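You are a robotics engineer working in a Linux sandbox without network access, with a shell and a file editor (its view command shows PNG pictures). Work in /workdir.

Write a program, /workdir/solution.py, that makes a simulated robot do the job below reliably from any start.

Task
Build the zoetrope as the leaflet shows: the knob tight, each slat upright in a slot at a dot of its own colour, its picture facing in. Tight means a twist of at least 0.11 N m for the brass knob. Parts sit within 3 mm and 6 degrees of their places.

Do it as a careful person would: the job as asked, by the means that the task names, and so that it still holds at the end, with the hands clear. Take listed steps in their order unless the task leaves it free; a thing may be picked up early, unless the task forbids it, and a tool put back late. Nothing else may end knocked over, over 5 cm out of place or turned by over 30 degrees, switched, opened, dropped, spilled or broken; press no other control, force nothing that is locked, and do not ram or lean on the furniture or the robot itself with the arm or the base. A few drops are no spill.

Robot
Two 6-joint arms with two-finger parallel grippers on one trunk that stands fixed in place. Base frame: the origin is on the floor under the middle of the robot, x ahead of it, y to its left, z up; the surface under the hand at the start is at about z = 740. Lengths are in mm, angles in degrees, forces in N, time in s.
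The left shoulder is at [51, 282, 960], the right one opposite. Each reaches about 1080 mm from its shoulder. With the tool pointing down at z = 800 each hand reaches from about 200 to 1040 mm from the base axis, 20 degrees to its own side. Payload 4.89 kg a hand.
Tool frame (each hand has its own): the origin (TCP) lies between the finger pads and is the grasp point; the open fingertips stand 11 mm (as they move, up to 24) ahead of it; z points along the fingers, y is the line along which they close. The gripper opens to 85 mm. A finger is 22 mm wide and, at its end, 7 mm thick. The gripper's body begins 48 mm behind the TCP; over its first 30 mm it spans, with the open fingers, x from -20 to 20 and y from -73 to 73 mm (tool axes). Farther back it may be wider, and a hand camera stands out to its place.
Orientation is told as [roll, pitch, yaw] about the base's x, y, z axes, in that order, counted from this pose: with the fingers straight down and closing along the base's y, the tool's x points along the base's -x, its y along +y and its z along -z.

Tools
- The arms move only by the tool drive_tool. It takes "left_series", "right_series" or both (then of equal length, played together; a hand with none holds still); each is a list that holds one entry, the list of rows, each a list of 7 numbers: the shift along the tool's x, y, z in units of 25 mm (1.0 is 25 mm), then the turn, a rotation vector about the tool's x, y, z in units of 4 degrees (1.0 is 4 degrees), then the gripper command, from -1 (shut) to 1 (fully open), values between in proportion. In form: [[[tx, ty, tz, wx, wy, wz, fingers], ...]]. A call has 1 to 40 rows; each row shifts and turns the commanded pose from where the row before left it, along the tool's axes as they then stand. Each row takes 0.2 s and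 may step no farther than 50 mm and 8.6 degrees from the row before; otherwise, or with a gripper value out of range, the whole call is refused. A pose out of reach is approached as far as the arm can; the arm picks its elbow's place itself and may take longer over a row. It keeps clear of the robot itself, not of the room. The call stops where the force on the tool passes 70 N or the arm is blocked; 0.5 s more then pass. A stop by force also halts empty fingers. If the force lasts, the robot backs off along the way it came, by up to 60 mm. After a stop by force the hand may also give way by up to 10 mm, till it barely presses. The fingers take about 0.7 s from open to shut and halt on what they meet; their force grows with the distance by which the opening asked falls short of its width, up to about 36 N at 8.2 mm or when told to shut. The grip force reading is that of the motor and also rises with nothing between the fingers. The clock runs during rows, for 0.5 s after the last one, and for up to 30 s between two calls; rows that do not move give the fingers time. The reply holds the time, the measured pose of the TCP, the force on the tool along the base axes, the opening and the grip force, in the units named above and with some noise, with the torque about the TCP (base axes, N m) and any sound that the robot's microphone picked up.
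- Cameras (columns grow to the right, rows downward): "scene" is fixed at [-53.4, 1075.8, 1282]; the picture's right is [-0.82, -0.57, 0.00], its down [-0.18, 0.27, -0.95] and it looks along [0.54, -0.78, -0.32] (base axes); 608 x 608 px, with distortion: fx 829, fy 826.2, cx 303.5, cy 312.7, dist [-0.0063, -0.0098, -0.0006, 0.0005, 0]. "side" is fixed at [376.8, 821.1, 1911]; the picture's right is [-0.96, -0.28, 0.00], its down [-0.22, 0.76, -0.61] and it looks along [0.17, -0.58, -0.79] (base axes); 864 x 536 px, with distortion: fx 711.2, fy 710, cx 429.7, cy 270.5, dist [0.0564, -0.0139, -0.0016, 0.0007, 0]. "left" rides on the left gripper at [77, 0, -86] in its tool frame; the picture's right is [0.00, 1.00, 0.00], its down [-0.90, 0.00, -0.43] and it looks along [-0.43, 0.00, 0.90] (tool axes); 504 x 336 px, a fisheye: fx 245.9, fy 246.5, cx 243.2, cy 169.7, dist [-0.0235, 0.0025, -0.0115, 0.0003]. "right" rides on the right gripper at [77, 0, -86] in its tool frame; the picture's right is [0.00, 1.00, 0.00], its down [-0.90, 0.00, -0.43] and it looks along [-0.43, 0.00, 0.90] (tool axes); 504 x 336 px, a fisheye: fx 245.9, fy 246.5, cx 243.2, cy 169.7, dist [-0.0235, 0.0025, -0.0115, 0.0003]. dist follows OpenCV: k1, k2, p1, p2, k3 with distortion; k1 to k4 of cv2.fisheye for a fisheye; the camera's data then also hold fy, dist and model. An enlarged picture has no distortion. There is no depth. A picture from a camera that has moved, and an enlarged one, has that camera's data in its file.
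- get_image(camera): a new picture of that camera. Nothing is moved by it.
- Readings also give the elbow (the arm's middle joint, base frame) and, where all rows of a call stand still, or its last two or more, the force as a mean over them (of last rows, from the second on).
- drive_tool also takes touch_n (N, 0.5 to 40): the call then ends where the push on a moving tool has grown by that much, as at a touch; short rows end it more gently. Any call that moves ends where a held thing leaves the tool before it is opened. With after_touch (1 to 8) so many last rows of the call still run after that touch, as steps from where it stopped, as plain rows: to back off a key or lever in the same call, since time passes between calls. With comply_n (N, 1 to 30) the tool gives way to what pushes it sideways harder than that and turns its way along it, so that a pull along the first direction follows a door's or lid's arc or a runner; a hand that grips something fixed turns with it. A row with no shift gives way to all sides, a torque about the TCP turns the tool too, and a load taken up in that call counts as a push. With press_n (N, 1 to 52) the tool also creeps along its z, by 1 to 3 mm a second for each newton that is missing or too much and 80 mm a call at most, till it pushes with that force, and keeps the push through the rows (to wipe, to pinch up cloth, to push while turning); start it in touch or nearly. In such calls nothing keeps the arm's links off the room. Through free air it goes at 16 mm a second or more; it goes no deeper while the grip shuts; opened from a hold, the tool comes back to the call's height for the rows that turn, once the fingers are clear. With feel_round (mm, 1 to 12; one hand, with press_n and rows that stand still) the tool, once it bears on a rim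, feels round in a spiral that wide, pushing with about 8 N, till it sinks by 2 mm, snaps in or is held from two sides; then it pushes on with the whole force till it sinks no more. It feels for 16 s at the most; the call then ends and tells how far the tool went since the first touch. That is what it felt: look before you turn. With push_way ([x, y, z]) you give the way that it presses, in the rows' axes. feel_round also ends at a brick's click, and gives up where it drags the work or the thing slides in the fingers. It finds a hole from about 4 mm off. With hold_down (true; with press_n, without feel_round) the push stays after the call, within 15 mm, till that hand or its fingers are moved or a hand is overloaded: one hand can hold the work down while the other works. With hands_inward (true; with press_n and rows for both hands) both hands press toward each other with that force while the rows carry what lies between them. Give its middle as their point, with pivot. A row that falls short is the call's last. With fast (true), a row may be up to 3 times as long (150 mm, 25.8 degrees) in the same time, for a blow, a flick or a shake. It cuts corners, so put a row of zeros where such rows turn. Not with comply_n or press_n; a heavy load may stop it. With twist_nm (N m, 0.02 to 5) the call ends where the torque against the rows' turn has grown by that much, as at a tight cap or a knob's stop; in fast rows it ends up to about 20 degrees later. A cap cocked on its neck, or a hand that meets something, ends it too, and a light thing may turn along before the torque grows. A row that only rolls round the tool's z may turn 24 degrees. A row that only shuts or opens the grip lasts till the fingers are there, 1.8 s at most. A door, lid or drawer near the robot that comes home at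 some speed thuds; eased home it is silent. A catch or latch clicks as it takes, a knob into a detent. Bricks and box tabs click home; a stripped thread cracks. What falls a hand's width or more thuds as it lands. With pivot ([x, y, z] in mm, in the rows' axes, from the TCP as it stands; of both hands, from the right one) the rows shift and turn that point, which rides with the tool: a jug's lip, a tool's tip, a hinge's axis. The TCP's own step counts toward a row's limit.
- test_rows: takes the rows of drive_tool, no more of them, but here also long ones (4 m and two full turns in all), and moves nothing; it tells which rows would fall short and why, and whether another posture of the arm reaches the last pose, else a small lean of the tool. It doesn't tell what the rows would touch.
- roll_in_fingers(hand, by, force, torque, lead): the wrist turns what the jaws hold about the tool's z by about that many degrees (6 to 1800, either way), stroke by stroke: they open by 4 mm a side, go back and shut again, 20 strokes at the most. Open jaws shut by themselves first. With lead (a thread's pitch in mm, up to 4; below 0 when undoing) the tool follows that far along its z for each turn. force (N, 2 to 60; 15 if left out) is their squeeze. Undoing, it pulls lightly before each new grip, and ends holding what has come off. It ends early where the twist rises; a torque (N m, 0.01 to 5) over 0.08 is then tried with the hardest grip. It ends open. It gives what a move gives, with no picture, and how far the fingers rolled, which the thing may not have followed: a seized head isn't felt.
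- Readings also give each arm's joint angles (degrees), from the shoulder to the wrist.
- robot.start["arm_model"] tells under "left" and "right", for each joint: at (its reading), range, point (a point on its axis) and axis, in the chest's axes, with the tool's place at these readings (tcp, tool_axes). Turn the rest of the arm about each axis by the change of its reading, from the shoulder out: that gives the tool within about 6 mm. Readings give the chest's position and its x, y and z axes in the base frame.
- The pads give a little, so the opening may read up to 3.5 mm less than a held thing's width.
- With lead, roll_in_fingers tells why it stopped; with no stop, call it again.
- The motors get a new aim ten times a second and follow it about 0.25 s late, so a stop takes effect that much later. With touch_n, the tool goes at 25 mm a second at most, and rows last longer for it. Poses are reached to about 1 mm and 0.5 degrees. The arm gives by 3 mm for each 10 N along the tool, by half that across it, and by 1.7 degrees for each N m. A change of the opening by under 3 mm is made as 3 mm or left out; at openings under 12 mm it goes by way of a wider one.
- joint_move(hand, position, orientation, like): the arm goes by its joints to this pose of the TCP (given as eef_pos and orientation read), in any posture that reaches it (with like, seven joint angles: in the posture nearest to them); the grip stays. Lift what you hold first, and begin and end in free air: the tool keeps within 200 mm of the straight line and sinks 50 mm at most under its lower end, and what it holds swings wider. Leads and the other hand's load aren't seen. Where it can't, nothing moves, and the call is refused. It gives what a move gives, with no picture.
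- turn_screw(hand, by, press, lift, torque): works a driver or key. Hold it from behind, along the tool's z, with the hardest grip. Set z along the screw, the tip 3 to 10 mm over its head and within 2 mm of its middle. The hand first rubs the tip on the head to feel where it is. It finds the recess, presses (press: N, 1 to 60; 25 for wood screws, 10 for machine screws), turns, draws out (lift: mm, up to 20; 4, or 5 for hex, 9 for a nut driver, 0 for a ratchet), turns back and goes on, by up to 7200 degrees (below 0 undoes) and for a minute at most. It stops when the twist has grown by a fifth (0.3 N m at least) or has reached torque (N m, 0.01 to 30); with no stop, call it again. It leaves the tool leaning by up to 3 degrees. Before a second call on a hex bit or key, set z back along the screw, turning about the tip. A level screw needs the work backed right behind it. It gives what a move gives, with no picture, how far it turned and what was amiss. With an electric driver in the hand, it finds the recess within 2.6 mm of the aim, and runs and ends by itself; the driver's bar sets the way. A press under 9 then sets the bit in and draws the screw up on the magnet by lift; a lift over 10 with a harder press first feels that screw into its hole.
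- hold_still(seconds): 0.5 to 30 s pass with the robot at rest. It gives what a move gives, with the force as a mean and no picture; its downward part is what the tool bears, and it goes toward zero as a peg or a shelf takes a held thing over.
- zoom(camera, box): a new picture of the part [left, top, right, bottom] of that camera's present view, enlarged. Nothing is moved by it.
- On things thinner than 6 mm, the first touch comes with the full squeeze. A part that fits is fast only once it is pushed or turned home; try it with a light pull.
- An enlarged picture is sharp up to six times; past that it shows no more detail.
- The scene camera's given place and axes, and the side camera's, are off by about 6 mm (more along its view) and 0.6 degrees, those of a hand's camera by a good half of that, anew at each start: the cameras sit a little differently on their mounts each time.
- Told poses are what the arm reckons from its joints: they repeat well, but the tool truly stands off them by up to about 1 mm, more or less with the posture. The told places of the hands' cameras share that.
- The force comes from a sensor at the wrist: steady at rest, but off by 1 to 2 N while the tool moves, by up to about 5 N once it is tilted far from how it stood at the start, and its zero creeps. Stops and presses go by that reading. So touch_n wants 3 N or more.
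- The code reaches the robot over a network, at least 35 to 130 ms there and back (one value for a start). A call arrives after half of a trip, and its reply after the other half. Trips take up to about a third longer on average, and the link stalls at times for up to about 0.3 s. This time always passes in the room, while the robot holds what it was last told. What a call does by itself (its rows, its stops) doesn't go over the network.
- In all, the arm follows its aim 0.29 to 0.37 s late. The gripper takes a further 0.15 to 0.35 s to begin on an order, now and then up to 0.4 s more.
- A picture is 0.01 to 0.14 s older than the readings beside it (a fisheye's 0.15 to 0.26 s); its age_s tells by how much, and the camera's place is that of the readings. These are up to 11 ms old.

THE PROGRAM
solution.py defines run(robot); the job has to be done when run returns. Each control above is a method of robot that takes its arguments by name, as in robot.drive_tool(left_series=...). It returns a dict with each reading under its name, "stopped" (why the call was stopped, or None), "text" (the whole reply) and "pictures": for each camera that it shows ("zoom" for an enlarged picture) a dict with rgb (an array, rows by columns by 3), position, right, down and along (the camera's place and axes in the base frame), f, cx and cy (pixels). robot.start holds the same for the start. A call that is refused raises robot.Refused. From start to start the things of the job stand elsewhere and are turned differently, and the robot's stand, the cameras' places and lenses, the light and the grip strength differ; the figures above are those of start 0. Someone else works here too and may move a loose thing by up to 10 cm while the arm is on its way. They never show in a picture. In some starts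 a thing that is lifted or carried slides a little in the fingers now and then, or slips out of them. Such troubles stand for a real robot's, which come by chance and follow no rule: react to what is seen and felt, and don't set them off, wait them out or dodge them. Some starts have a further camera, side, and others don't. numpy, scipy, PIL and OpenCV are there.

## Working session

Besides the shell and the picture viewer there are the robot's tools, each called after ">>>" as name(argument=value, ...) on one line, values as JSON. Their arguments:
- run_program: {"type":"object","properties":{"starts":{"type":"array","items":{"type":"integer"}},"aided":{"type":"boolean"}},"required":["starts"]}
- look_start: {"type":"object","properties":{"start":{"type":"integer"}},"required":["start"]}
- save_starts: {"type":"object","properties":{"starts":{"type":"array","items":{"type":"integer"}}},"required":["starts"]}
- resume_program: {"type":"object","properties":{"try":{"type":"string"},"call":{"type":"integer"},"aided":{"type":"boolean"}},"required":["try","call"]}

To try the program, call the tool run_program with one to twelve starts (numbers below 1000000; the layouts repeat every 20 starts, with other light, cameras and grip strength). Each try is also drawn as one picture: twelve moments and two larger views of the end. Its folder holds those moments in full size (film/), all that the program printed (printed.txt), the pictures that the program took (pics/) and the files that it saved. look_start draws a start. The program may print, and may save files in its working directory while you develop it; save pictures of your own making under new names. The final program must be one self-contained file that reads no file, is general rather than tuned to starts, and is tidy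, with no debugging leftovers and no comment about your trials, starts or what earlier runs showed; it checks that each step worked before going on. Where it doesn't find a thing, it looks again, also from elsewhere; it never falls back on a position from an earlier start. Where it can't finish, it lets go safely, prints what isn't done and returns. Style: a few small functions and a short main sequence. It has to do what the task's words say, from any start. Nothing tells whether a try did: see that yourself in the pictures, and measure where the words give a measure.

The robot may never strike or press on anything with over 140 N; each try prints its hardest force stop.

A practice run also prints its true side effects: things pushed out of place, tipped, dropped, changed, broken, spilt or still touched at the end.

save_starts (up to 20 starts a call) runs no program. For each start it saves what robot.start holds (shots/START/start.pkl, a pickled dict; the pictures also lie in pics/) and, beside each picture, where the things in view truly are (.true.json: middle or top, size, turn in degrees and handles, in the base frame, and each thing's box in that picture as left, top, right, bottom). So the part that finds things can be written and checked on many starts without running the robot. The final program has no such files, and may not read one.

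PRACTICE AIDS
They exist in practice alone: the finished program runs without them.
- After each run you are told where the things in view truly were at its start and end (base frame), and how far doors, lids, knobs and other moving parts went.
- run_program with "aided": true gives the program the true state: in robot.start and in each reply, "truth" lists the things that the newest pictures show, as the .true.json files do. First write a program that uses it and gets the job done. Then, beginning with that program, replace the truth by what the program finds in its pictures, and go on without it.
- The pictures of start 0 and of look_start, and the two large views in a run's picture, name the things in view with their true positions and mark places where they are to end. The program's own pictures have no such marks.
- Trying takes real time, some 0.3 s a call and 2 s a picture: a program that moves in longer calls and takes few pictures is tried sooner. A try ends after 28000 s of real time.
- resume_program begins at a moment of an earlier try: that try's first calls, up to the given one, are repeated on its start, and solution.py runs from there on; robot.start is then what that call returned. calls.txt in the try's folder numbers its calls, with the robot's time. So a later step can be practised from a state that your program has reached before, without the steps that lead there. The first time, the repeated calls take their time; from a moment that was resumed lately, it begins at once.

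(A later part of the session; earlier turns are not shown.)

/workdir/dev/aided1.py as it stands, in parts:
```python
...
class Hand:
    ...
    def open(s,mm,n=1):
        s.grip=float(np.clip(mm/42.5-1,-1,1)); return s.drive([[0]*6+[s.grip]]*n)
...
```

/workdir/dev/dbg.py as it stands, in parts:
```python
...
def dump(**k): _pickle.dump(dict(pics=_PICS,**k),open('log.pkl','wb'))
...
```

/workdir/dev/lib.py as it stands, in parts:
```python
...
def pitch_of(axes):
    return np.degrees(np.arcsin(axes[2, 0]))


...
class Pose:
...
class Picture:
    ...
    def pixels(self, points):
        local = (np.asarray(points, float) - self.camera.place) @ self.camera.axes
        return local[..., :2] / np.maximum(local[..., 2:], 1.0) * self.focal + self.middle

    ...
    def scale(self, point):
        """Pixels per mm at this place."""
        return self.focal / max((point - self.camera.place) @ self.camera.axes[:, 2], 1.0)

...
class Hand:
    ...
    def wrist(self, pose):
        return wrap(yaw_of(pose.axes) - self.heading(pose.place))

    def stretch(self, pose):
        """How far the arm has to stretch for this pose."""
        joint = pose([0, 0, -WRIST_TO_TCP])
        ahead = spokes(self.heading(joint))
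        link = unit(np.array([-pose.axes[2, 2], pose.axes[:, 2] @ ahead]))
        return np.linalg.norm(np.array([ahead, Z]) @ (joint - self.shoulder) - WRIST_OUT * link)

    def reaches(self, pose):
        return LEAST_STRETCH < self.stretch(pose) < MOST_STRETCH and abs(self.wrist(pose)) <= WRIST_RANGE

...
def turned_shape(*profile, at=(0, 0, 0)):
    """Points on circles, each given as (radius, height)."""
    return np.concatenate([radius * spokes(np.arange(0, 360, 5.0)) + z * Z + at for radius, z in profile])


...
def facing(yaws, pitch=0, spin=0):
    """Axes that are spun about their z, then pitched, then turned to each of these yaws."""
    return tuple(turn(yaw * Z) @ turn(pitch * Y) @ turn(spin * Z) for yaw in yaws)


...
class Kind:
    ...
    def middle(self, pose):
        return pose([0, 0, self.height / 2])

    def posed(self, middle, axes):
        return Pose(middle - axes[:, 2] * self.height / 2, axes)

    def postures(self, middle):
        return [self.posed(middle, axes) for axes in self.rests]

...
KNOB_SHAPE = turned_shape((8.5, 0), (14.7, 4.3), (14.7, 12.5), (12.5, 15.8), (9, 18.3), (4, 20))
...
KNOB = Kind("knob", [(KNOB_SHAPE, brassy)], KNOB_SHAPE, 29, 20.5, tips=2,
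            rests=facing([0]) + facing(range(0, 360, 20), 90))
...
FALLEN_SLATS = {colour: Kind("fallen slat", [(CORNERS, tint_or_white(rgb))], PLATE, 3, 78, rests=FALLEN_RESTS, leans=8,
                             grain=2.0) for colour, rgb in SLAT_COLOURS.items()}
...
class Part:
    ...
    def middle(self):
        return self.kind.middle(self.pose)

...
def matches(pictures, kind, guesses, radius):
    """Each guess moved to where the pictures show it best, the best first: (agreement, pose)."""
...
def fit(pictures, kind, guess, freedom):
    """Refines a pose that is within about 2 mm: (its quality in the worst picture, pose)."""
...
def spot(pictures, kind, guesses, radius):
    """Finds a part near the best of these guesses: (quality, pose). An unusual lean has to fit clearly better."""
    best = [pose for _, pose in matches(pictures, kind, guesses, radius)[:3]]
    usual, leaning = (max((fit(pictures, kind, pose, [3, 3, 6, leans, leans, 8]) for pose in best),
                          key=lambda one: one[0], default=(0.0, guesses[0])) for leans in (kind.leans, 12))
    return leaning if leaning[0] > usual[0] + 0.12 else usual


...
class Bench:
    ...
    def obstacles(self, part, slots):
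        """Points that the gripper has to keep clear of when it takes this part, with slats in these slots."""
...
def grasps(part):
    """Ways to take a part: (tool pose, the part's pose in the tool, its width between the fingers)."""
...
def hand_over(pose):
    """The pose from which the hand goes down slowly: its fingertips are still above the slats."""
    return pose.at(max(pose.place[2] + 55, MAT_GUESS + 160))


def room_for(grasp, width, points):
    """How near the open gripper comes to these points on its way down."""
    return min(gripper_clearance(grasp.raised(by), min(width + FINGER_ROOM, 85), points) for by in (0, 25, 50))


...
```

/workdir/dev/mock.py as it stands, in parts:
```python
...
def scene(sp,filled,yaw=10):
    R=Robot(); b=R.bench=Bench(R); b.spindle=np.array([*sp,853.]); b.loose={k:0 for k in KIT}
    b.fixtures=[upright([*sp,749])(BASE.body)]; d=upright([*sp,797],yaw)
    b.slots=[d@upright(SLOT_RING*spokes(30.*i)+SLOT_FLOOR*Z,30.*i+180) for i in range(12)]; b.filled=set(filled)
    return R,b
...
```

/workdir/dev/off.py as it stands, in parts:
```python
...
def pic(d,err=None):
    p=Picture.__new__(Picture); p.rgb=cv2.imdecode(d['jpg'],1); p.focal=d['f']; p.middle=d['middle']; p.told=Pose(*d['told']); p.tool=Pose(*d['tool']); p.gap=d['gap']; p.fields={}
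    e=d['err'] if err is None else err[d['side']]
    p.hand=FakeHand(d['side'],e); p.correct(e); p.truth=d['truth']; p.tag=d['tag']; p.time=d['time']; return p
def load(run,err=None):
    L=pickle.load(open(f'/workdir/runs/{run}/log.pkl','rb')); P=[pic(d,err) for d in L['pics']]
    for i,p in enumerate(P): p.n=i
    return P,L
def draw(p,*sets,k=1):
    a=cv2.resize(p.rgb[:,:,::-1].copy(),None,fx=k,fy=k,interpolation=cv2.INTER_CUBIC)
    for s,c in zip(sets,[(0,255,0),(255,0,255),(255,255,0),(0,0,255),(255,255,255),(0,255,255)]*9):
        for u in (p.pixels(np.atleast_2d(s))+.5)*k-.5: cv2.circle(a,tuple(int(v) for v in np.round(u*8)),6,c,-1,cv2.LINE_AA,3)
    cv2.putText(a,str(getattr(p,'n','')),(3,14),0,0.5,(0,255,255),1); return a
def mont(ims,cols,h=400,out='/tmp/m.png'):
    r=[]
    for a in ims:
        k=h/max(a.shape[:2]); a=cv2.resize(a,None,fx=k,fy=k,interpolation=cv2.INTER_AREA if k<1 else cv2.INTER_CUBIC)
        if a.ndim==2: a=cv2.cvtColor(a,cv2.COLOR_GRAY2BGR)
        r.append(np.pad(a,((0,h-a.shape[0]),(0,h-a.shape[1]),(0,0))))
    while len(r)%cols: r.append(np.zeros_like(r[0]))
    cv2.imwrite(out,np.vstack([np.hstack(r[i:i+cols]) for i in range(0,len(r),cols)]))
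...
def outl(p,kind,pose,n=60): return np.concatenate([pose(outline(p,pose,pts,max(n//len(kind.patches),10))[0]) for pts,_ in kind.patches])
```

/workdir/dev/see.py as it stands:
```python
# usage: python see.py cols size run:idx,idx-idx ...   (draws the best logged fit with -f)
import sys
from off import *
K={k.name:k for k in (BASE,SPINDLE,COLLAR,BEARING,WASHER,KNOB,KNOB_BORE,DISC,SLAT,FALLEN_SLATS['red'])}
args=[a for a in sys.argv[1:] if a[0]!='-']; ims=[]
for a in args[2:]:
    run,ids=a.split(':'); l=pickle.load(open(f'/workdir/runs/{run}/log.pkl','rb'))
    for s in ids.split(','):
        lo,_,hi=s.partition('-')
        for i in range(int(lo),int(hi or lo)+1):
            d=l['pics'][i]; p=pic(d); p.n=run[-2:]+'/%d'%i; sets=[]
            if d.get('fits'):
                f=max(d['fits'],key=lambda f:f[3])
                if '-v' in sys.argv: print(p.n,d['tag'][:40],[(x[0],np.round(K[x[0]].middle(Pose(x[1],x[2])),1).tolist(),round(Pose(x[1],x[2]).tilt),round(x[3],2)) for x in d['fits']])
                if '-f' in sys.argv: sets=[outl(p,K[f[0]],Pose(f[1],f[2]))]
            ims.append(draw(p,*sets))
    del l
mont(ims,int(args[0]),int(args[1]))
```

```bash
cd /workdir/runs; awk '$1>2436 && $1<2640' 024_start33/debug.txt | grep -v photograph | grep 'pic \|confirm\|measure\|take\|touch_n' | sed 's/look<view<//' | cut -c1-210 | head -50; awk '$1>2483 && $1<2500' 024_start76/debug.txt | grep 'pic '
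```

```text
2436.6    pic 267 view_of<confirm<insert_slat
2436.6 confirm purple slat [ 634.   -109.44  843.18] 0.46 dull
2442.0    pic 268 view_of<confirm<examine
2442.0 confirm purple fallen slat [648.28 -88.51 812.41] 0.66 dull
2446.1    pic 269 view_of<confirm<examine
2446.1 confirm purple fallen slat [632.57 -84.01 824.03] 0.84 purple
2453.1    pic 270 view_of<confirm<examine
2453.1 confirm purple fallen slat [629.54 -92.09 806.57] 0.76 purple
2459.9    pic 271 view_of<measure<examine
2464.5    pic 272 view_of<measure<examine
2464.5 measure purple fallen slat [633.25 -84.28 830.04] tilt 45.32 0.66
2464.5 take purple fallen slat merit 0.7 of 10
2474.6    . r 6 rows {'touch_n': 5.0} [654.3, -96.7, 897.4] [0.1, 0.2, 57.4] gap 15.7 F [0.6, -0.6, -0.8] T [0.11, 0.05, 0.06]  
2477.0    . r 9 rows {'touch_n': 5.0} [654.4, -96.6, 871.9] [0.1, 0.1, 57.4] gap 16.1 F [1.1, -0.7, 0.0] T [0.1, 0.13, 0.05]  
2488.1 take purple fallen slat merit 3.9 of 68
2488.1 take yellow slat merit 6.0 of 2
2497.1    . r 6 rows {'touch_n': 5.0} [658.2, -23.0, 884.8] [0.1, 0.0, -61.6] gap 15.0 F [0.8, -0.6, -0.5] T [0.09, 0.11, 0.06]  
2499.5    . r 9 rows {'touch_n': 5.0} [658.1, -23.0, 859.7] [0.1, 0.0, -61.6] gap 15.0 F [0.6, -0.4, -0.3] T [0.07, 0.07, 0.06]  
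2514.9    . r 18 rows {'touch_n': 5.0} [542.2, -374.7, 823.4] [0.5, -0.1, 90.0] gap 2.8 F [1.0, -0.9, -0.3] T [0.13, 0.13, 0.05]  
2516.9    . r 9 rows {'touch_n': 5.0} [541.7, -375.1, 811.1] [0.5, -0.1, 90.0] gap 2.8 F [1.2, -0.5, 0.8] T [0.12, 0.11, 0.05] stopped in row 7 (right hand): the force on the tool changed by as much as was aske
2522.7 take green slat merit 0.7 of 2
2529.9    . r 6 rows {'touch_n': 5.0} [667.0, -62.6, 885.1] [-0.3, 0.2, 88.5] gap 16.1 F [1.0, -0.6, -0.3] T [0.1, 0.14, 0.05]  
2532.4    . r 9 rows {'touch_n': 5.0} [667.1, -62.6, 859.6] [-0.2, 0.2, 88.5] gap 16.1 F [1.0, -0.5, -0.2] T [0.08, 0.13, 0.05]  
2548.6    . r 18 rows {'touch_n': 5.0} [542.5, -304.9, 824.4] [0.1, 0.3, -89.8] gap 2.8 F [0.8, -0.5, -0.1] T [0.08, 0.11, 0.05]  
2550.7    . r 9 rows {'touch_n': 5.0} [542.0, -304.7, 808.4] [0.1, 0.3, -89.8] gap 2.8 F [1.0, -0.8, 0.0] T [0.14, 0.11, 0.05] stopped in row 8 (right hand): the force on the tool changed by as much as was aske
2561.4    pic 273 view_of<confirm<examine
2561.4 confirm purple fallen slat [624.99 -99.88 827.68] 0.42 dull
2565.5    pic 274 view_of<confirm<examine
2565.5 confirm purple fallen slat [650.29 -93.02 833.11] 0.5 blue
2572.5    pic 275 view_of<confirm<examine
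2572.5 confirm purple fallen slat [660.29 -94.24 830.58] 0.41 purple
2578.3    pic 276 look_at_disc<fetch_slat<insert_slat
2582.6    pic 277 view_of<confirm<examine
2582.6 confirm purple slat [ 469.88 -343.24  786.36] 0.89 purple
2586.0    pic 278 view_of<measure<examine
2590.0    pic 279 view_of<measure<examine
2590.0 measure purple slat [ 470.96 -342.41  783.64] tilt 4.1 0.63
2590.0 take purple slat merit 4.4 of 1
2601.0    . r 17 rows {'touch_n': 5.0} [472.3, -344.5, 826.9] [2.1, -3.1, 91.7] gap 16.1 F [1.0, -0.9, 0.0] T [0.14, 0.13, 0.06]  
2603.5    . r 9 rows {'touch_n': 5.0} [472.1, -344.5, 801.7] [2.2, -3.1, 91.7] gap 16.1 F [0.6, -0.8, -0.1] T [0.12, 0.08, 0.05]  
2617.5    . r 20 rows {'touch_n': 5.0} [624.8, -128.1, 877.6] [-0.9, 0.3, 28.8] gap 2.8 F [0.8, -0.7, 0.1] T [0.12, 0.11, 0.04]  
2621.1    . r 26 rows {'touch_n': 5.0, 'comply_n': 2} [624.6, -127.2, 862.5] [-0.8, 0.3, 28.8] gap 2.8 F [0.8, -0.5, -0.2] T [0.11, 0.11, 0.04] stopped in row 16 (right hand): the force on the tool changed by a
2624.3    . r 13 rows {'touch_n': 5.0, 'comply_n': 2} [625.0, -126.9, 852.3] [-0.6, 0.0, 28.6] gap 2.8 F [0.6, -0.2, 0.6] T [0.13, 0.09, 0.03] stopped in row 13 (right hand): the force on the tool changed by as
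2632.2    pic 280 look_at_disc<insert_slat<insist
2483.3    pic 243 look<view<view_of<confirm<examine
2487.3    pic 244 look<view<view_of<confirm<examine
2490.8    pic 245 look<view<view_of<measure<examine
2495.3    pic 246 look<view<view_of<measure<examine
2499.5    pic 247 look<view<view_of<measure<examine
```

```bash
cd /workdir/dev; python see.py 4 380 024_start33:269,272,274,275,276,280 024_start76:243,244,245,247 024_start33:278,279 -f
```

```text
(no output)
```

View /tmp/m.png

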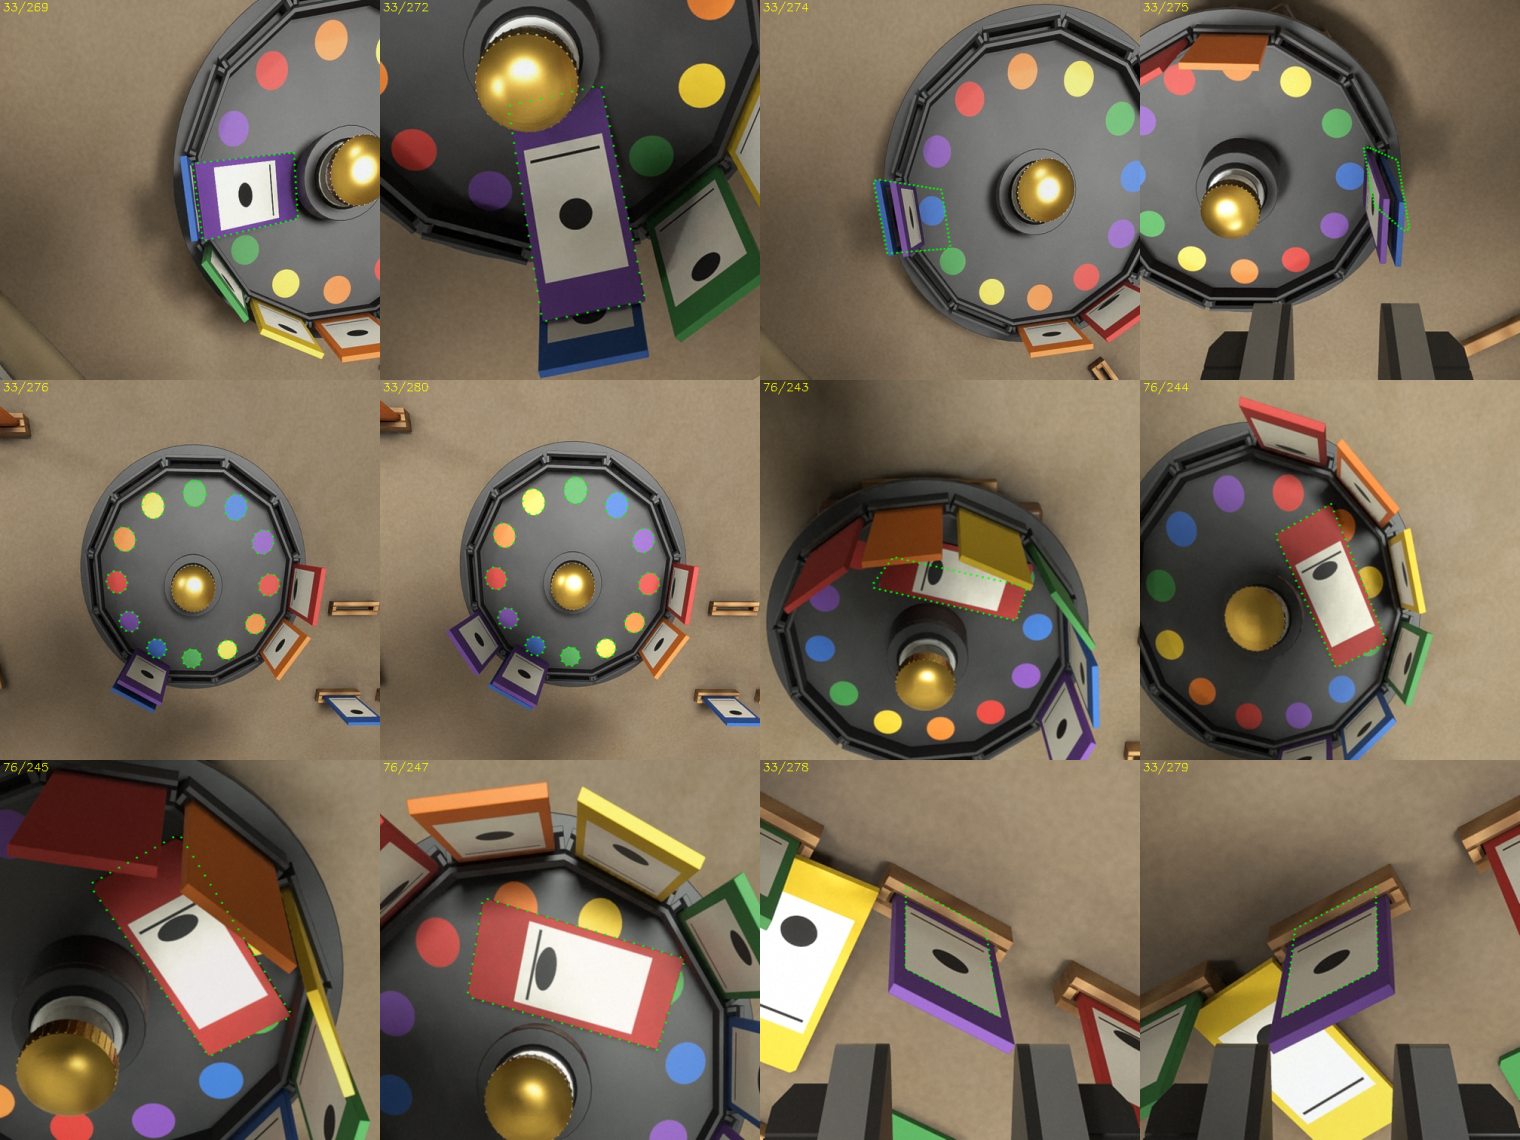

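```bash
cd /workdir/dev; cat mock.py | head -70; cat mock2.py | head -50
```

```text
# kinematic stand-in for the robot: checks row limits and runs the handling logic with perfect sight
import pickle,sys; sys.path.insert(0,'/workdir/dev')
import numpy as np, lib
from lib import *
for n in ('note_reply','note_call','note_held','note_placed','note_truth'): setattr(lib,n,lambda *a:None)
class Robot:
    class Refused(Exception): pass
    def __init__(s):
        s.start=pickle.load(open('/workdir/shots/0/start.pkl','rb')); s.p={}; s.gap={'left':85,'right':85}; s.width=3; s.worst=[1e9,0,0]
        for h in s.gap:
            r,p,y=s.start[h+'_orientation']; s.p[h]=Pose(np.array(s.start[h+'_eef_pos']),tool(y,p,r))
    def drive_tool(s,**k):
        h='left' if 'left_series' in k else 'right'; hand=getattr(s.bench,h); s.p[h]=hand.aim if not hasattr(s,'mid') else s.p[h]
        for i,r in enumerate(k[h+'_series'][0]):
            r=np.array(r)
            if np.linalg.norm(r[:3])*25>50 or np.linalg.norm(r[3:6])*4>8.6: raise s.Refused('row %d'%i)
            s.p[h]=s.p[h].nudged([*(r[:3]*25),*(r[3:6]*4)]); g=(r[6]+1)*42.5; s.gap[h]=g if g>1 else s.width
            s.worst=[min(s.worst[0],hand.stretch(s.p[h])),max(s.worst[1],hand.stretch(s.p[h])),max(s.worst[2],abs(hand.wrist(s.p[h])))]
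        if len(k[h+'_series'][0])==40: s.mid=1
        elif hasattr(s,'mid'): del s.mid
        y,p,r=Rotation.from_matrix(s.p[h].axes@POINTING_DOWN).as_euler('ZYX',degrees=True)
        return {h+'_eef_pos':s.p[h].place,h+'_orientation':[r,p,y],h+'_finger_gap':s.gap[h],h+'_force':[0,0,0],h+'_wrist_torque':[0,0,0],'stopped':None}
def scene(sp,filled,yaw=10):
    R=Robot(); b=R.bench=Bench(R); b.spindle=np.array([*sp,853.]); b.loose={k:0 for k in KIT}
    b.fixtures=[upright([*sp,749])(BASE.body)]; d=upright([*sp,797],yaw)
    b.slots=[d@upright(SLOT_RING*spokes(30.*i)+SLOT_FLOOR*Z,30.*i+180) for i in range(12)]; b.filled=set(filled)
    return R,b
_bg=lib.best_grasp
def bg(bench,hand,part,suits,slots):
    g=_bg(bench,hand,part,suits,slots); hand.robot.width=g[2]; return g
lib.best_grasp=bg
lib.examine=lambda bench,hand,part:(bench.forget(part),bench.note(part))
lib.look_at_disc=lambda bench,hand:None
lib.view_of=lambda *a:None
lib.spot=lambda pics,kind,g,r:(1,g[0])
lib.right_way_round=lambda pic,kind,pose:pose.axes*[[1,1,1],[1,-1,-1],[-1,1,-1],[-1,-1,1]][np.random.randint(4)]
if __name__=='__main__':
    import warnings; warnings.simplefilter('ignore')
    log=[]; lib.dbg=lambda *a: log.append(' '.join(map(str,a))[:60]) if a[0] in('TROUBLE','take') else None
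    for sp in ((590,-60),(640,40),(740,-110),(790,40)):
      for name,filled,mid,axes in (('across ring',range(11),58*spokes(340)+[0,0,64],facing([340],77)[0]),('across ring 6',[0,1,2,3,4,6,7,8,9,10],58*spokes(160)+[0,0,64],facing([160],77)[0]),('inside',range(11),41*spokes(100)+[0,0,54],facing([10],90)[0]),('mat',range(11),[60,190,1.5],facing([33],90)[0]),('edge',range(11),[0,-190,17],facing([33],90,90)[0]),('standing',range(11),[-115,-10,39],facing([5])[0])):
        R,b=scene(sp,filled); K=FALLEN_SLATS['purple']; b.parts=[Part(K,K.posed(b.on_axis(0)+mid,axes),'purple')]; del log[:]
        try: insist(b,insert_slat,11); res='ok'
        except Trouble as t: res='FAIL '+str(t)
        print(sp,name,res,'filled',len(b.filled),'stretch %.0f-%.0f wrist %.0f'%tuple(R.worst),[l.split('merit')[-1][:10] if 'merit' in l else 'T' for l in log])
from mock import *
import warnings; warnings.simplefilter('ignore')
log=[]; lib.dbg=lambda *a: log.append(' '.join(map(str,a))[:60]) if a[0] in('TROUBLE','take') else None
lib.confirm=lambda *a:False
for s,(sp,yaw,place,axes) in pickle.load(open('cases.pkl','rb')).items():
    R,b=scene(sp,range(11),yaw); K=FALLEN_SLATS['purple']; b.parts=[Part(K,Pose(place,axes),'purple')]; del log[:]
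    try: insist(b,insert_slat,11); res='ok'
    except Trouble as t: res='FAIL '+str(t)
    print(s,res,'filled',len(b.filled),'stretch %.0f-%.0f wrist %.0f'%tuple(R.worst),[l.split('merit')[-1][:10] if 'merit' in l else 'T' for l in log])
```

```bash
cd /workdir/dev; grep 'disc [lr]' ../runs/024_start76/debug.txt | tail -1; cat > /tmp/a.py <<'E'
import sys; sys.path.insert(0,'/workdir/dev')
from mock import *
l=pickle.load(open('/workdir/runs/024_start76/log.pkl','rb'))
f=max(l['pics'][247]['fits'],key=lambda f:f[3]); pose=Pose(f[1],f[2])
R,b=scene((740,-110),range(6),0); K=FALLEN_SLATS['red']; part=Part(K,pose,'red')
print(part.middle-b.spindle, pose.axes)
pts=b.obstacles(part,())
o=[(round(room_for(g,w,pts),1),round(w),b.right.reaches(hand_over(g)),round(b.right.wrist(g)),round(b.right.stretch(hand_over(g))),round(pitch_of(g.axes)),np.round(part.kind.middle(h))) for g,h,w in grasps(part)]
for x in sorted(o,key=lambda x:-x[0])[:12]: print(x)
E
python /tmp/a.py
```

```text
2266.1 disc right [ 740.16 -110.08  797.12] 5.98 1.0
[-37.94948327  15.75651525 -49.81166431] [[-0.01517098 -0.967858    0.25103929]
 [-0.01766822  0.25128847  0.96775097]
 [-0.9997288   0.01024632 -0.02091262]]
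(-1.3, 78, np.True_, 150, 609, 10, array([-11.,  -0.,   5.]))
(-1.3, 78, np.True_, -30, 609, -10, array([11.,  0.,  5.]))
(-2.0, 78, np.True_, 150, 645, 0, array([-12.,  -0.,   7.]))
(-2.0, 78, np.True_, -30, 645, 0, array([12.,  0.,  7.]))
(-2.1, 78, np.True_, 150, 575, 20, array([-9., -0.,  3.]))
(-2.1, 78, np.True_, -30, 575, -20, array([9., 0., 3.]))
(-2.1, 78, np.True_, 150, 643, 0, array([-8., -0.,  7.]))
(-2.1, 78, np.True_, 150, 606, 10, array([-7., -0.,  5.]))
(-2.1, 78, np.True_, -30, 606, -10, array([7., 0., 5.]))
(-2.1, 78, np.True_, -30, 643, 0, array([8., 0., 7.]))
(-2.1, 78, np.True_, 149, 640, 0, array([-4., -0.,  7.]))
(-2.1, 78, np.True_, -31, 640, 0, array([4., 0., 7.]))
```

```bash
cd /workdir/dev; grep -h 'measure knob' ../runs/02[0-4]_*/debug.txt | grep 'tilt 0.0' | tr -d '[]' | awk '$NF>0.7{printf "%.0f\n",$6}' | sort | uniq -c | tr '\n' ';'; cat > /tmp/a.py <<'E'
import sys; sys.path.insert(0,'/workdir/dev')
from off import *
l=pickle.load(open('/workdir/runs/024_start40/log.pkl','rb'))
P=[pic(l['pics'][i]) for i in (89,90,91,93)]
ims=[]
for yaw in (180,):
  for y in (yaw-10,yaw,yaw+10):
    q,pose=fit(P[:3],KNOB,KNOB.posed(np.array([648.,170.3,763.5]),facing([y],90)[0]),[3,3,3,10,10,10]); print(y,q,KNOB.middle(pose),pose.axes[:,2])
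for p in P:
    a=draw(p,pose(KNOB_SHAPE),k=3); c=(p.pixels(KNOB.middle(pose))*3).astype(int); h=int(p.scale(pose.place)*3*20); ims.append(a[c[1]-h:c[1]+h,c[0]-h:c[0]+h])
mont(ims,2,600)
E
python /tmp/a.py
```

```text
      2 758;     27 759;     19 760;     10 761;170 0.4625 [647.38 170.38 762.54] [-1.   -0.   -0.04]
180 0.425 [647.35 170.94 762.98] [-1.   -0.09 -0.03]
190 0.425 [647.33 170.94 762.97] [-0.99 -0.1  -0.03]
```

View /tmp/m.png

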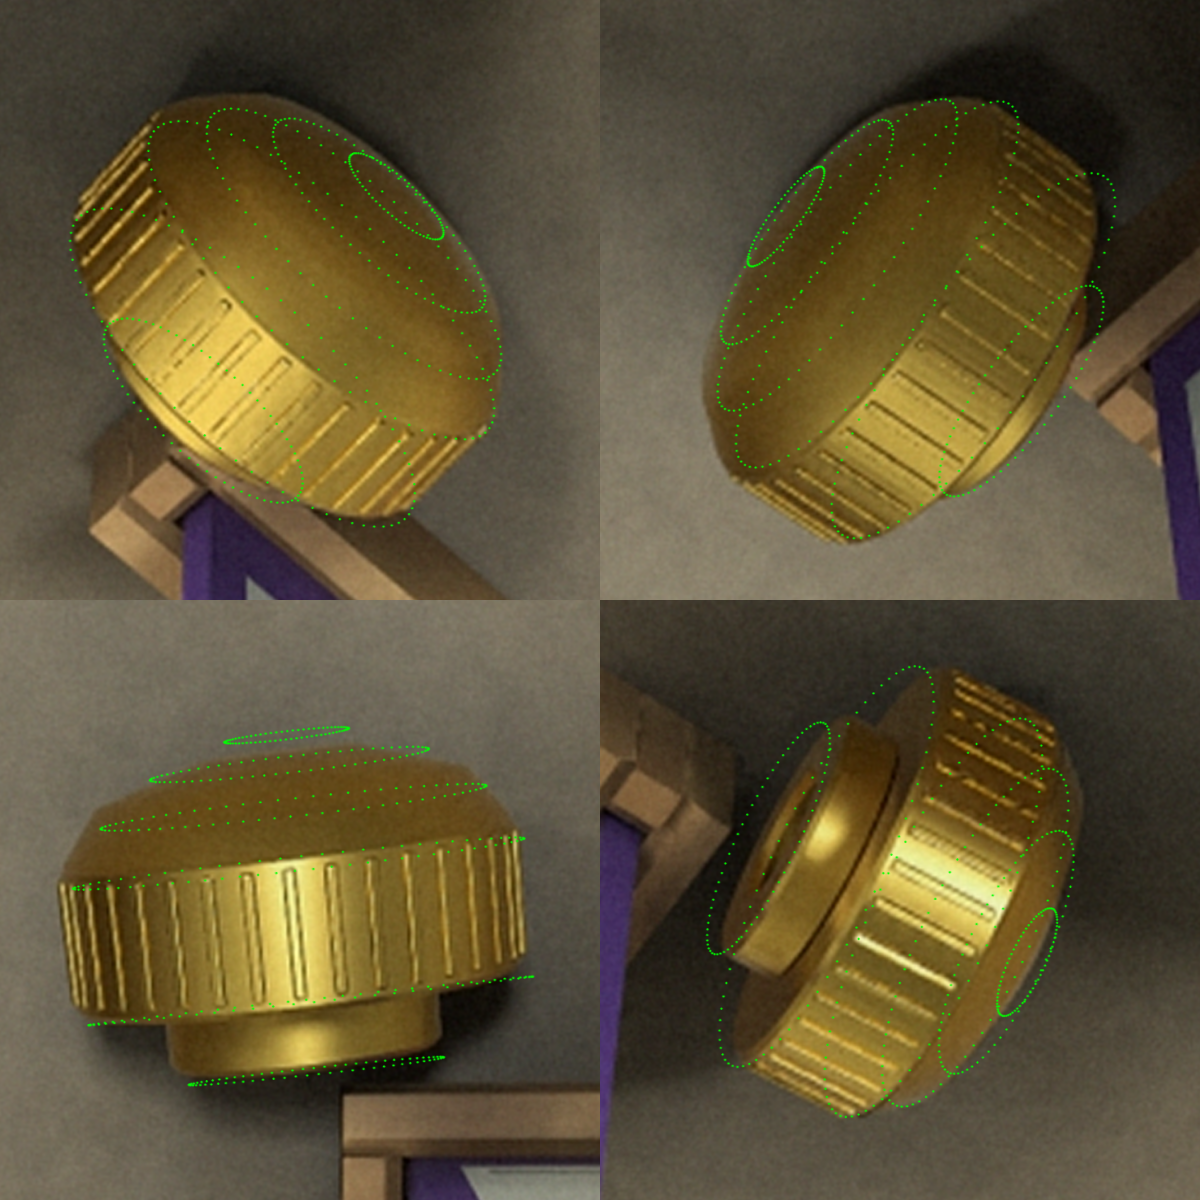

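```bash
cd /workdir/dev; cat > /tmp/a.py <<'E'
import sys,glob; sys.path.insert(0,'/workdir/dev')
from off import *
import dataclasses
sets=[]
for run in sorted(glob.glob('/workdir/runs/024_*')):
    l=pickle.load(open(run+'/log.pkl','rb')); ps=l['pics']
    for i,d in enumerate(ps[:-1]):
        if 'measure' in d['tag'] and 'measure' not in ps[i-1]['tag'] and d.get('fits') and d['fits'][0][0]=='knob':
            f=max(d['fits'],key=lambda f:f[3]); sets.append((run[-2:],i,[dict(d,truth=None),dict(ps[i+1],truth=None)],Pose(f[1],f[2])))
    del l,ps
pickle.dump([(a,b,c,(p.place,p.axes)) for a,b,c,p in sets],open('knobs.pkl','wb')); print(len(sets))
E
python /tmp/a.py; cat > /tmp/b.py <<'E'
import sys,glob; sys.path.insert(0,'/workdir/dev')
from off import *
import dataclasses
S=pickle.load(open('knobs.pkl','rb'))
shape=turned_shape((8.5,0),(15,4.5),(15,12.6),(12.8,16.3),(9,18.1),(3,19.3))
K2=dataclasses.replace(KNOB,patches=[(shape,brassy)],body=shape)
for run,i,ds,pose in S:
    P=[pic(d) for d in ds]; pose=Pose(*pose); out=[]
    for K in (KNOB,K2):
        q,p=spot(P,K,K.postures(K.middle(pose)),20); out.append('%.2f %s z-axis %s'%(q,np.round(K.middle(p),1),np.round(p.axes[:,2],1)))
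    print(run,i,*out,sep=' | ')
E
python /tmp/b.py
```

```text
42
26 | 94 | 0.97 [644.9 172.4 759.4] z-axis [0. 0. 1.] | 0.95 [644.9 172.4 759.2] z-axis [0. 0. 1.]
26 | 111 | 0.96 [483.4  98.5 759.7] z-axis [0. 0. 1.] | 0.95 [483.4  98.5 759.5] z-axis [0. 0. 1.]
26 | 116 | 0.62 [473.4  95.  756.1] z-axis [0. 0. 1.] | 0.61 [473.5  95.  756. ] z-axis [0. 0. 1.]
33 | 160 | 0.97 [557.3 125.8 758.6] z-axis [0. 0. 1.] | 0.97 [557.4 125.8 758.5] z-axis [0. 0. 1.]
33 | 177 | 0.98 [489.  174.7 758.8] z-axis [0. 0. 1.] | 0.97 [489.  174.7 758.6] z-axis [0. 0. 1.]
39 | 86 | 0.97 [709.  263.8 758.8] z-axis [0. 0. 1.] | 0.96 [709.  263.8 758.7] z-axis [0. 0. 1.]
39 | 105 | 0.49 [716.3 249.9 761.3] z-axis [0.8 0.6 0. ] | 0.57 [714.4 248.8 761.9] z-axis [-0.8 -0.6  0. ]
39 | 113 | 0.44 [585.5 114.  763.4] z-axis [-0.4 -0.9  0. ] | 0.41 [586.2 115.9 763.2] z-axis [0.4 0.9 0. ]
39 | 120 | 0.98 [583.  112.2 758.9] z-axis [0. 0. 1.] | 0.99 [583.  112.2 758.8] z-axis [0. 0. 1.]
40 | 70 | 0.93 [625.8 312.4 759.1] z-axis [0. 0. 1.] | 0.95 [625.8 312.4 758.9] z-axis [0. 0. 1.]
40 | 89 | 0.60 [646.5 170.3 764. ] z-axis [-1.  -0.1  0. ] | 0.71 [646.9 170.3 763.8] z-axis [-1.  -0.1  0. ]
40 | 98 | 0.72 [648.9 170.3 764.1] z-axis [1.  0.1 0.1] | 0.79 [647.1 170.1 763.2] z-axis [-1.  -0.1 -0. ]
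40 | 108 | 0.73 [652.5 174.7 763.6] z-axis [1.  0.1 0.1] | 0.85 [650.3 174.3 763.9] z-axis [-1.  -0.1 -0. ]
40 | 114 | 0.56 [649.9 174.2 764.4] z-axis [-1.  -0.1  0. ] | 0.69 [650.6 174.5 763.4] z-axis [-1.  -0.1  0. ]
40 | 143 | 0.61 [650.1 174.1 763.4] z-axis [-1.  -0.1  0. ] | 0.79 [650.5 174.1 763.4] z-axis [-1.  -0.1 -0. ]
40 | 149 | 0.61 [652.8 175.  762.8] z-axis [1.  0.1 0. ] | 0.82 [650.5 174.4 763.3] z-axis [-1.  -0.1 -0.1]
44 | 86 | 0.79 [538.4  66.5 759.4] z-axis [0. 0. 1.] | 0.88 [538.5  66.5 759.3] z-axis [0. 0. 1.]
44 | 103 | 0.82 [579.  108.7 759.3] z-axis [0. 0. 1.] | 0.94 [579.1 108.7 759. ] z-axis [0. 0. 1.]
52 | 88 | 0.91 [777.7 273.3 758.8] z-axis [0. 0. 1.] | 0.97 [777.8 273.3 758.6] z-axis [0. 0. 1.]
52 | 105 | 0.73 [570.3 215.  755.3] z-axis [-0.2 -0.1  1. ] | 0.57 [570.8 215.2 755.2] z-axis [0. 0. 1.]
54 | 70 | 0.96 [619.4 162.7 758.9] z-axis [0. 0. 1.] | 0.96 [619.4 162.7 758.7] z-axis [0. 0. 1.]
54 | 87 | 0.93 [641.5 171.2 759.8] z-axis [0. 0. 1.] | 0.97 [641.6 171.2 759.6] z-axis [0. 0. 1.]
54 | 92 | 0.99 [483.8  14.1 759.7] z-axis [0. 0. 1.] | 0.97 [483.8  14.1 759.5] z-axis [0. 0. 1.]
54 | 99 | 0.58 [480.   16.2 762.9] z-axis [0.4 0.9 0. ] | 0.59 [478.8  13.9 763.1] z-axis [-0.5 -0.9  0. ]
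54 | 105 | 0.98 [483.2  11.4 758.8] z-axis [0. 0. 1.] | 0.99 [483.2  11.4 758.6] z-axis [0. 0. 1.]
54 | 142 | 0.95 [489.4  19.2 759.5] z-axis [0. 0. 1.] | 0.97 [489.4  19.2 759.3] z-axis [0. 0. 1.]
57 | 113 | 0.96 [662.  230.  759.1] z-axis [0. 0. 1.] | 0.97 [662.1 230.  758.9] z-axis [0. 0. 1.]
57 | 130 | 0.94 [668.4 230.4 760.9] z-axis [0. 0. 1.] | 0.96 [668.5 230.4 760.7] z-axis [0. 0. 1.]
57 | 135 | 0.97 [534.1 116.3 760.5] z-axis [0. 0. 1.] | 0.97 [534.1 116.3 760.4] z-axis [0. 0. 1.]
57 | 142 | 0.53 [530.6 118.7 764.2] z-axis [0.4 0.9 0. ] | 0.54 [529.6 116.3 763.1] z-axis [-0.5 -0.9  0. ]
57 | 183 | 0.59 [530.3 118.8 764.1] z-axis [0.4 0.9 0. ] | 0.55 [529.4 116.2 763.1] z-axis [-0.4 -0.9  0. ]
57 | 189 | 0.93 [533.6 115.2 759. ] z-axis [0. 0. 1.] | 0.97 [533.6 115.2 758.9] z-axis [0. 0. 1.]
71 | 111 | 0.94 [640.4 250.7 759.9] z-axis [0. 0. 1.] | 0.93 [640.5 250.7 759.7] z-axis [0. 0. 1.]
71 | 128 | 0.93 [585.7 225.1 760.6] z-axis [0. 0. 1.] | 0.96 [585.7 225.1 760.4] z-axis [0. 0. 1.]
71 | 133 | 0.98 [536.   62.3 760.5] z-axis [0. 0. 1.] | 0.96 [536.   62.3 760.4] z-axis [0. 0. 1.]
71 | 140 | 0.59 [536.4  64.  763.8] z-axis [0.4 0.9 0. ] | 0.54 [535.3  61.7 763.8] z-axis [-0.4 -0.9  0. ]
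71 | 145 | 0.92 [534.9  63.5 759.3] z-axis [0. 0. 1.] | 0.96 [534.9  63.5 759.2] z-axis [0. 0. 1.]
76 | 104 | 0.90 [684.8 130.5 759.5] z-axis [0. 0. 1.] | 0.95 [684.8 130.5 759.3] z-axis [0. 0. 1.]
76 | 121 | 0.83 [657.1 244.7 760.2] z-axis [0. 0. 1.] | 0.97 [657.2 244.7 759.9] z-axis [0. 0. 1.]
76 | 126 | 0.97 [584.  -36.8 760.5] z-axis [0. 0. 1.] | 0.97 [584.  -36.8 760.3] z-axis [0. 0. 1.]
76 | 133 | 0.59 [583.1 -33.2 762.9] z-axis [0.4 0.9 0. ] | 0.62 [582.7 -33.6 762.7] z-axis [0.4 0.9 0. ]
76 | 139 | 0.82 [584.1 -36.9 758.7] z-axis [0. 0. 1.] | 0.95 [584.1 -36.9 758.6] z-axis [0. 0. 1.]
```

```bash
cd /workdir/dev; cat > /tmp/b.py <<'E'
import sys,glob; sys.path.insert(0,'/workdir/dev')
from off import *
import dataclasses
S=pickle.load(open('knobs.pkl','rb'))
shape=turned_shape((8.5,0),(15,4.5),(15,12.6),(12.8,16.3),(9,18.1),(3,19.3))
K=dataclasses.replace(KNOB,patches=[(shape,brassy)],body=shape); ims=[]
for run,i,ds,pose in S:
  if (run,i) in (('39',105),('39',113),('54',99),('57',142),('71',140),('76',133)):
    P=[pic(d) for d in ds]; pose=Pose(*pose)
    q,p=spot(P,K,K.postures(K.middle(pose)),20)
    for x in P:
        a=draw(x,outl(x,K,p),k=2); c=(x.pixels(K.middle(p))*2).astype(int); h=int(x.scale(p.place)*2*22); ims.append(a[c[1]-h:c[1]+h,c[0]-h:c[0]+h])
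mont(ims,4,330)
E
python /tmp/b.py
```

```text
(no output)
```

View /tmp/m.png

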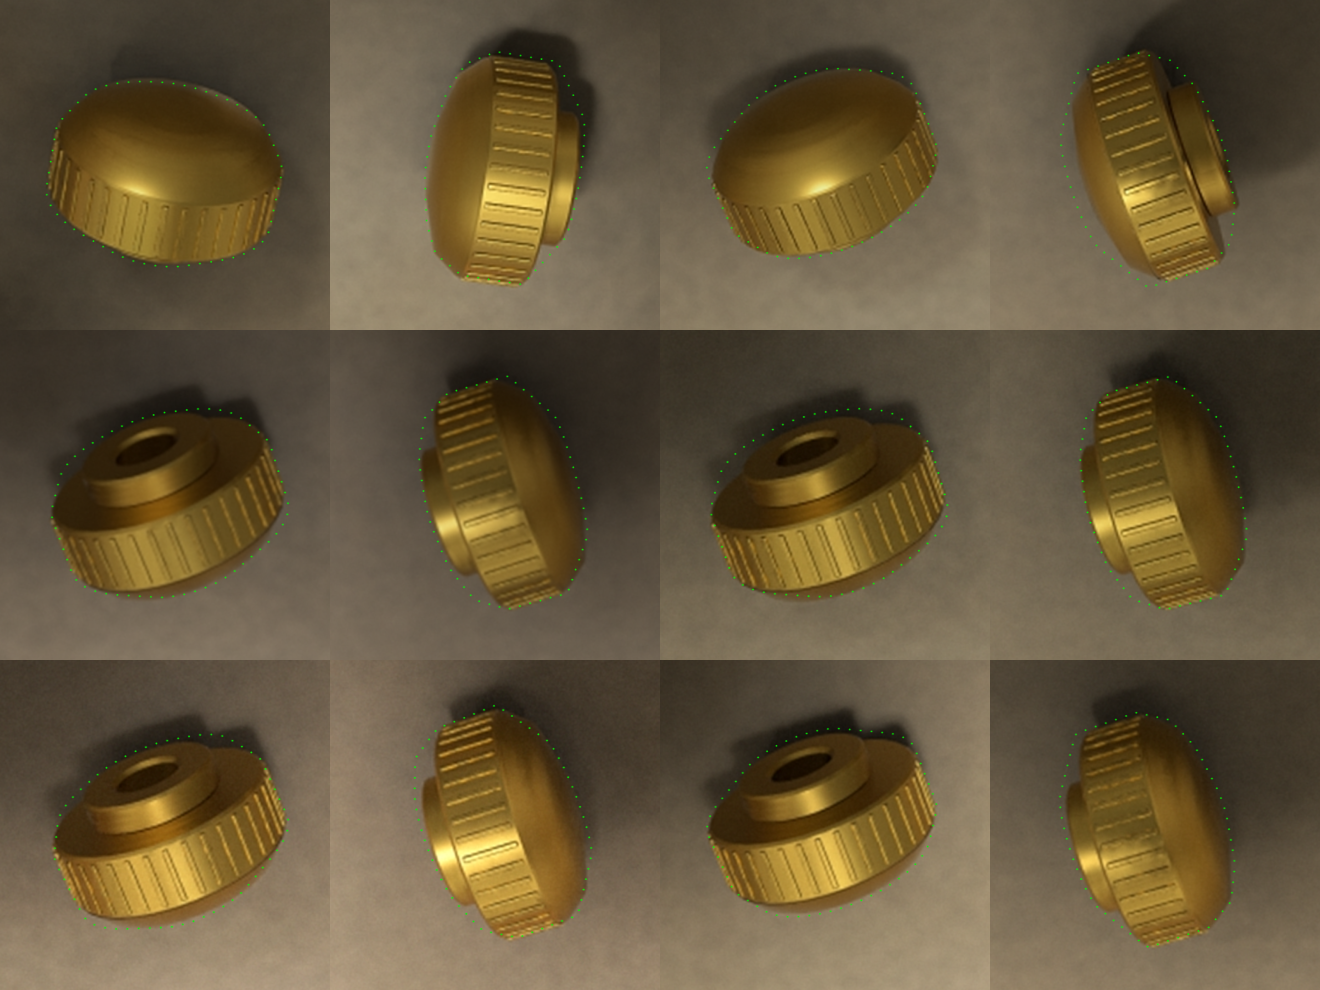

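```bash
cd /workdir/dev; cat > /tmp/b.py <<'E'
import sys,glob; sys.path.insert(0,'/workdir/dev')
from off import *
import dataclasses
S=[(r,i,[pic(d) for d in ds],Pose(*p)) for r,i,ds,p in pickle.load(open('knobs.pkl','rb')) if (r,i) in (('39',105),('39',113),('54',99),('57',142),('71',140),('40',108),('44',86))]
res=[]
for z1,z2,(a,b,c) in itertools.product((4.3,),(11.8,12.4,13),((3.7,5.5,6.7),(3.2,4.8,5.8),(2.8,4.2,5.2),(2.2,3.9,5.2),(2.3,3.5,4.4))):
    shape=turned_shape((8.5,0),(14.9,z1),(14.9,z2),(12.8,z2+a),(9,z2+b),(3,z2+c))
    K=dataclasses.replace(KNOB,patches=[(shape,brassy)],body=shape); qs=[]
    for run,i,P,pose in S:
        m=K.middle(pose); g=[K.posed(m,pose.axes),K.posed(m,pose.axes*[1,-1,-1])]
        qs.append([max(fit(P,K,x,[3,3,6,8,8,8])[0] for _,x in matches(P,K,[one],5)) for one in g])
    qs=np.array(qs); print(z2,(a,b,c),'%.3f'%qs.max(1).mean(),qs.ravel(),flush=True)
E
time python /tmp/b.py
```

```text
11.8 (3.7, 5.5, 6.7) 0.829 [0.75 0.6  0.74 0.43 0.89 0.7  0.89 0.93 0.84 0.75 0.83 0.66 0.82 0.71]
11.8 (3.2, 4.8, 5.8) 0.818 [0.76 0.57 0.83 0.76 0.81 0.71 0.89 0.93 0.88 0.72 0.72 0.6  0.79 0.68]
11.8 (2.8, 4.2, 5.2) 0.817 [0.71 0.58 0.88 0.74 0.77 0.71 0.89 0.93 0.82 0.71 0.89 0.65 0.57 0.71]
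11.8 (2.2, 3.9, 5.2) 0.731 [0.67 0.63 0.66 0.72 0.72 0.78 0.89 0.93 0.72 0.51 0.59 0.54 0.58 0.69]
11.8 (2.3, 3.5, 4.4) 0.686 [0.46 0.7  0.57 0.61 0.72 0.78 0.89 0.93 0.62 0.61 0.57 0.51 0.55 0.59]
12.4 (3.7, 5.5, 6.7) 0.696 [0.7  0.56 0.52 0.34 0.82 0.75 0.86 0.89 0.53 0.63 0.6  0.63 0.68 0.64]
12.4 (3.2, 4.8, 5.8) 0.817 [0.76 0.59 0.72 0.66 0.86 0.69 0.86 0.89 0.84 0.76 0.81 0.71 0.84 0.72]
12.4 (2.8, 4.2, 5.2) 0.834 [0.67 0.59 0.84 0.74 0.87 0.69 0.86 0.89 0.89 0.74 0.84 0.59 0.84 0.71]
12.4 (2.2, 3.9, 5.2) 0.812 [0.72 0.61 0.84 0.78 0.81 0.74 0.86 0.89 0.82 0.71 0.88 0.57 0.62 0.72]
12.4 (2.3, 3.5, 4.4) 0.804 [0.59 0.62 0.88 0.62 0.81 0.73 0.86 0.89 0.86 0.63 0.89 0.51 0.56 0.69]
13 (3.7, 5.5, 6.7) 0.591 [0.59 0.57 0.46 0.36 0.74 0.73 0.85 0.87 0.47 0.44 0.46 0.4  0.54 0.45]
13 (3.2, 4.8, 5.8) 0.698 [0.71 0.57 0.52 0.44 0.84 0.73 0.85 0.87 0.6  0.66 0.61 0.62 0.68 0.66]
13 (2.8, 4.2, 5.2) 0.809 [0.76 0.54 0.69 0.49 0.9  0.68 0.85 0.87 0.84 0.74 0.78 0.68 0.82 0.71]
13 (2.2, 3.9, 5.2) 0.838 [0.79 0.59 0.79 0.71 0.89 0.72 0.85 0.87 0.86 0.72 0.84 0.69 0.82 0.66]
13 (2.3, 3.5, 4.4) 0.774 [0.64 0.57 0.74 0.68 0.84 0.74 0.85 0.87 0.82 0.72 0.77 0.61 0.74 0.66]
real	0m15.574s
user	0m15.275s
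sys	0m0.157s
```

```bash
cd /workdir/dev; cp -r src src_v7; cat ed.py; grep -h 'slipped out' ../runs/0{17,18,19,20,21,22,23,24}_*/printed.txt | sort | uniq -c | sort -rn | head; for r in ../runs/02[0-4]_*; do grep -A1 ' twists' $r/debug.txt | grep -v '^--' >/dev/null; grep -v '   \. ' $r/debug.txt | grep -A1 ' twists' | grep 'felt top' | awk '{printf "%s ",$4}'; done; echo; grep -h 'sunk knob (0.0, 0.0' ../runs/02[0-4]_*/debug.txt | awk '{printf "%s ",$7}'
```

```text
def sub(f,a,b):
    p='/workdir/dev/src/'+f; s=open(p).read(); assert s.count(a)==1,(f,s.count(a),a); open(p,'w').write(s.replace(a,b))
def cut(f,a,b,new=''):
    p='/workdir/dev/src/'+f; s=open(p).read(); i=s.index(a); j=s.index(b,i) if b else len(s); open(p,'w').write(s[:i]+new+s[j:])
     17 Checking whether it fell on to the spindle: the knob slipped out of the fingers
     11 Checking whether it fell on to the spindle: the collar slipped out of the fingers
      9 Checking whether it fell on to the spindle: the washer slipped out of the fingers
      9 Checking whether it fell on to the spindle: the bearing slipped out of the fingers
      3 Checking whether it fell into its slot: the green slat slipped out of the fingers
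      2 Checking whether it fell into its slot: the yellow slat slipped out of the fingers
      2 Checking whether it fell into its slot: the blue slat slipped out of the fingers
      1 While putting a part back: the purple fallen slat slipped out of the fingers
      1 While putting a part back: the blue fallen slat slipped out of the fingers
      1 Leaving a slot for later: the yellow fallen slat slipped out of the fingers
0.15 0.61 -0.49 0.31 0.14 0.15 0.35 -0.18 0.02 0.57 0.12 0.19 -0.19 0.42 -0.34 -0.15 0.51 0.34 -0.12 0.47 -0.22 0.64 0.87 0.58 0.64 0.01 0.61 0.75 -0.18 0.28 0.7 -6.29 -0.17 0.62 -0.24 -5.64 0.12 0.76 0.81 0.32 
3.29 3.5 3.76 4.46 3.51 3.66 3.5 3.12 4.53 3.96 4.36 2.78 3.2 3.39 4.44 4.14 3.25 3.2 4.24 3.36 4.51 -1.53 -2.57 -1.91 -2.39 -2.3 -2.18 -1.94 -5.24 2.55 3.3 3.98 4.18 2.95 3.84 -0.25 -0.35 3.98 3.17 -4.21 4.35 3.7 3.84 -6.17 3.45 3.87 4.09 4.21 
```

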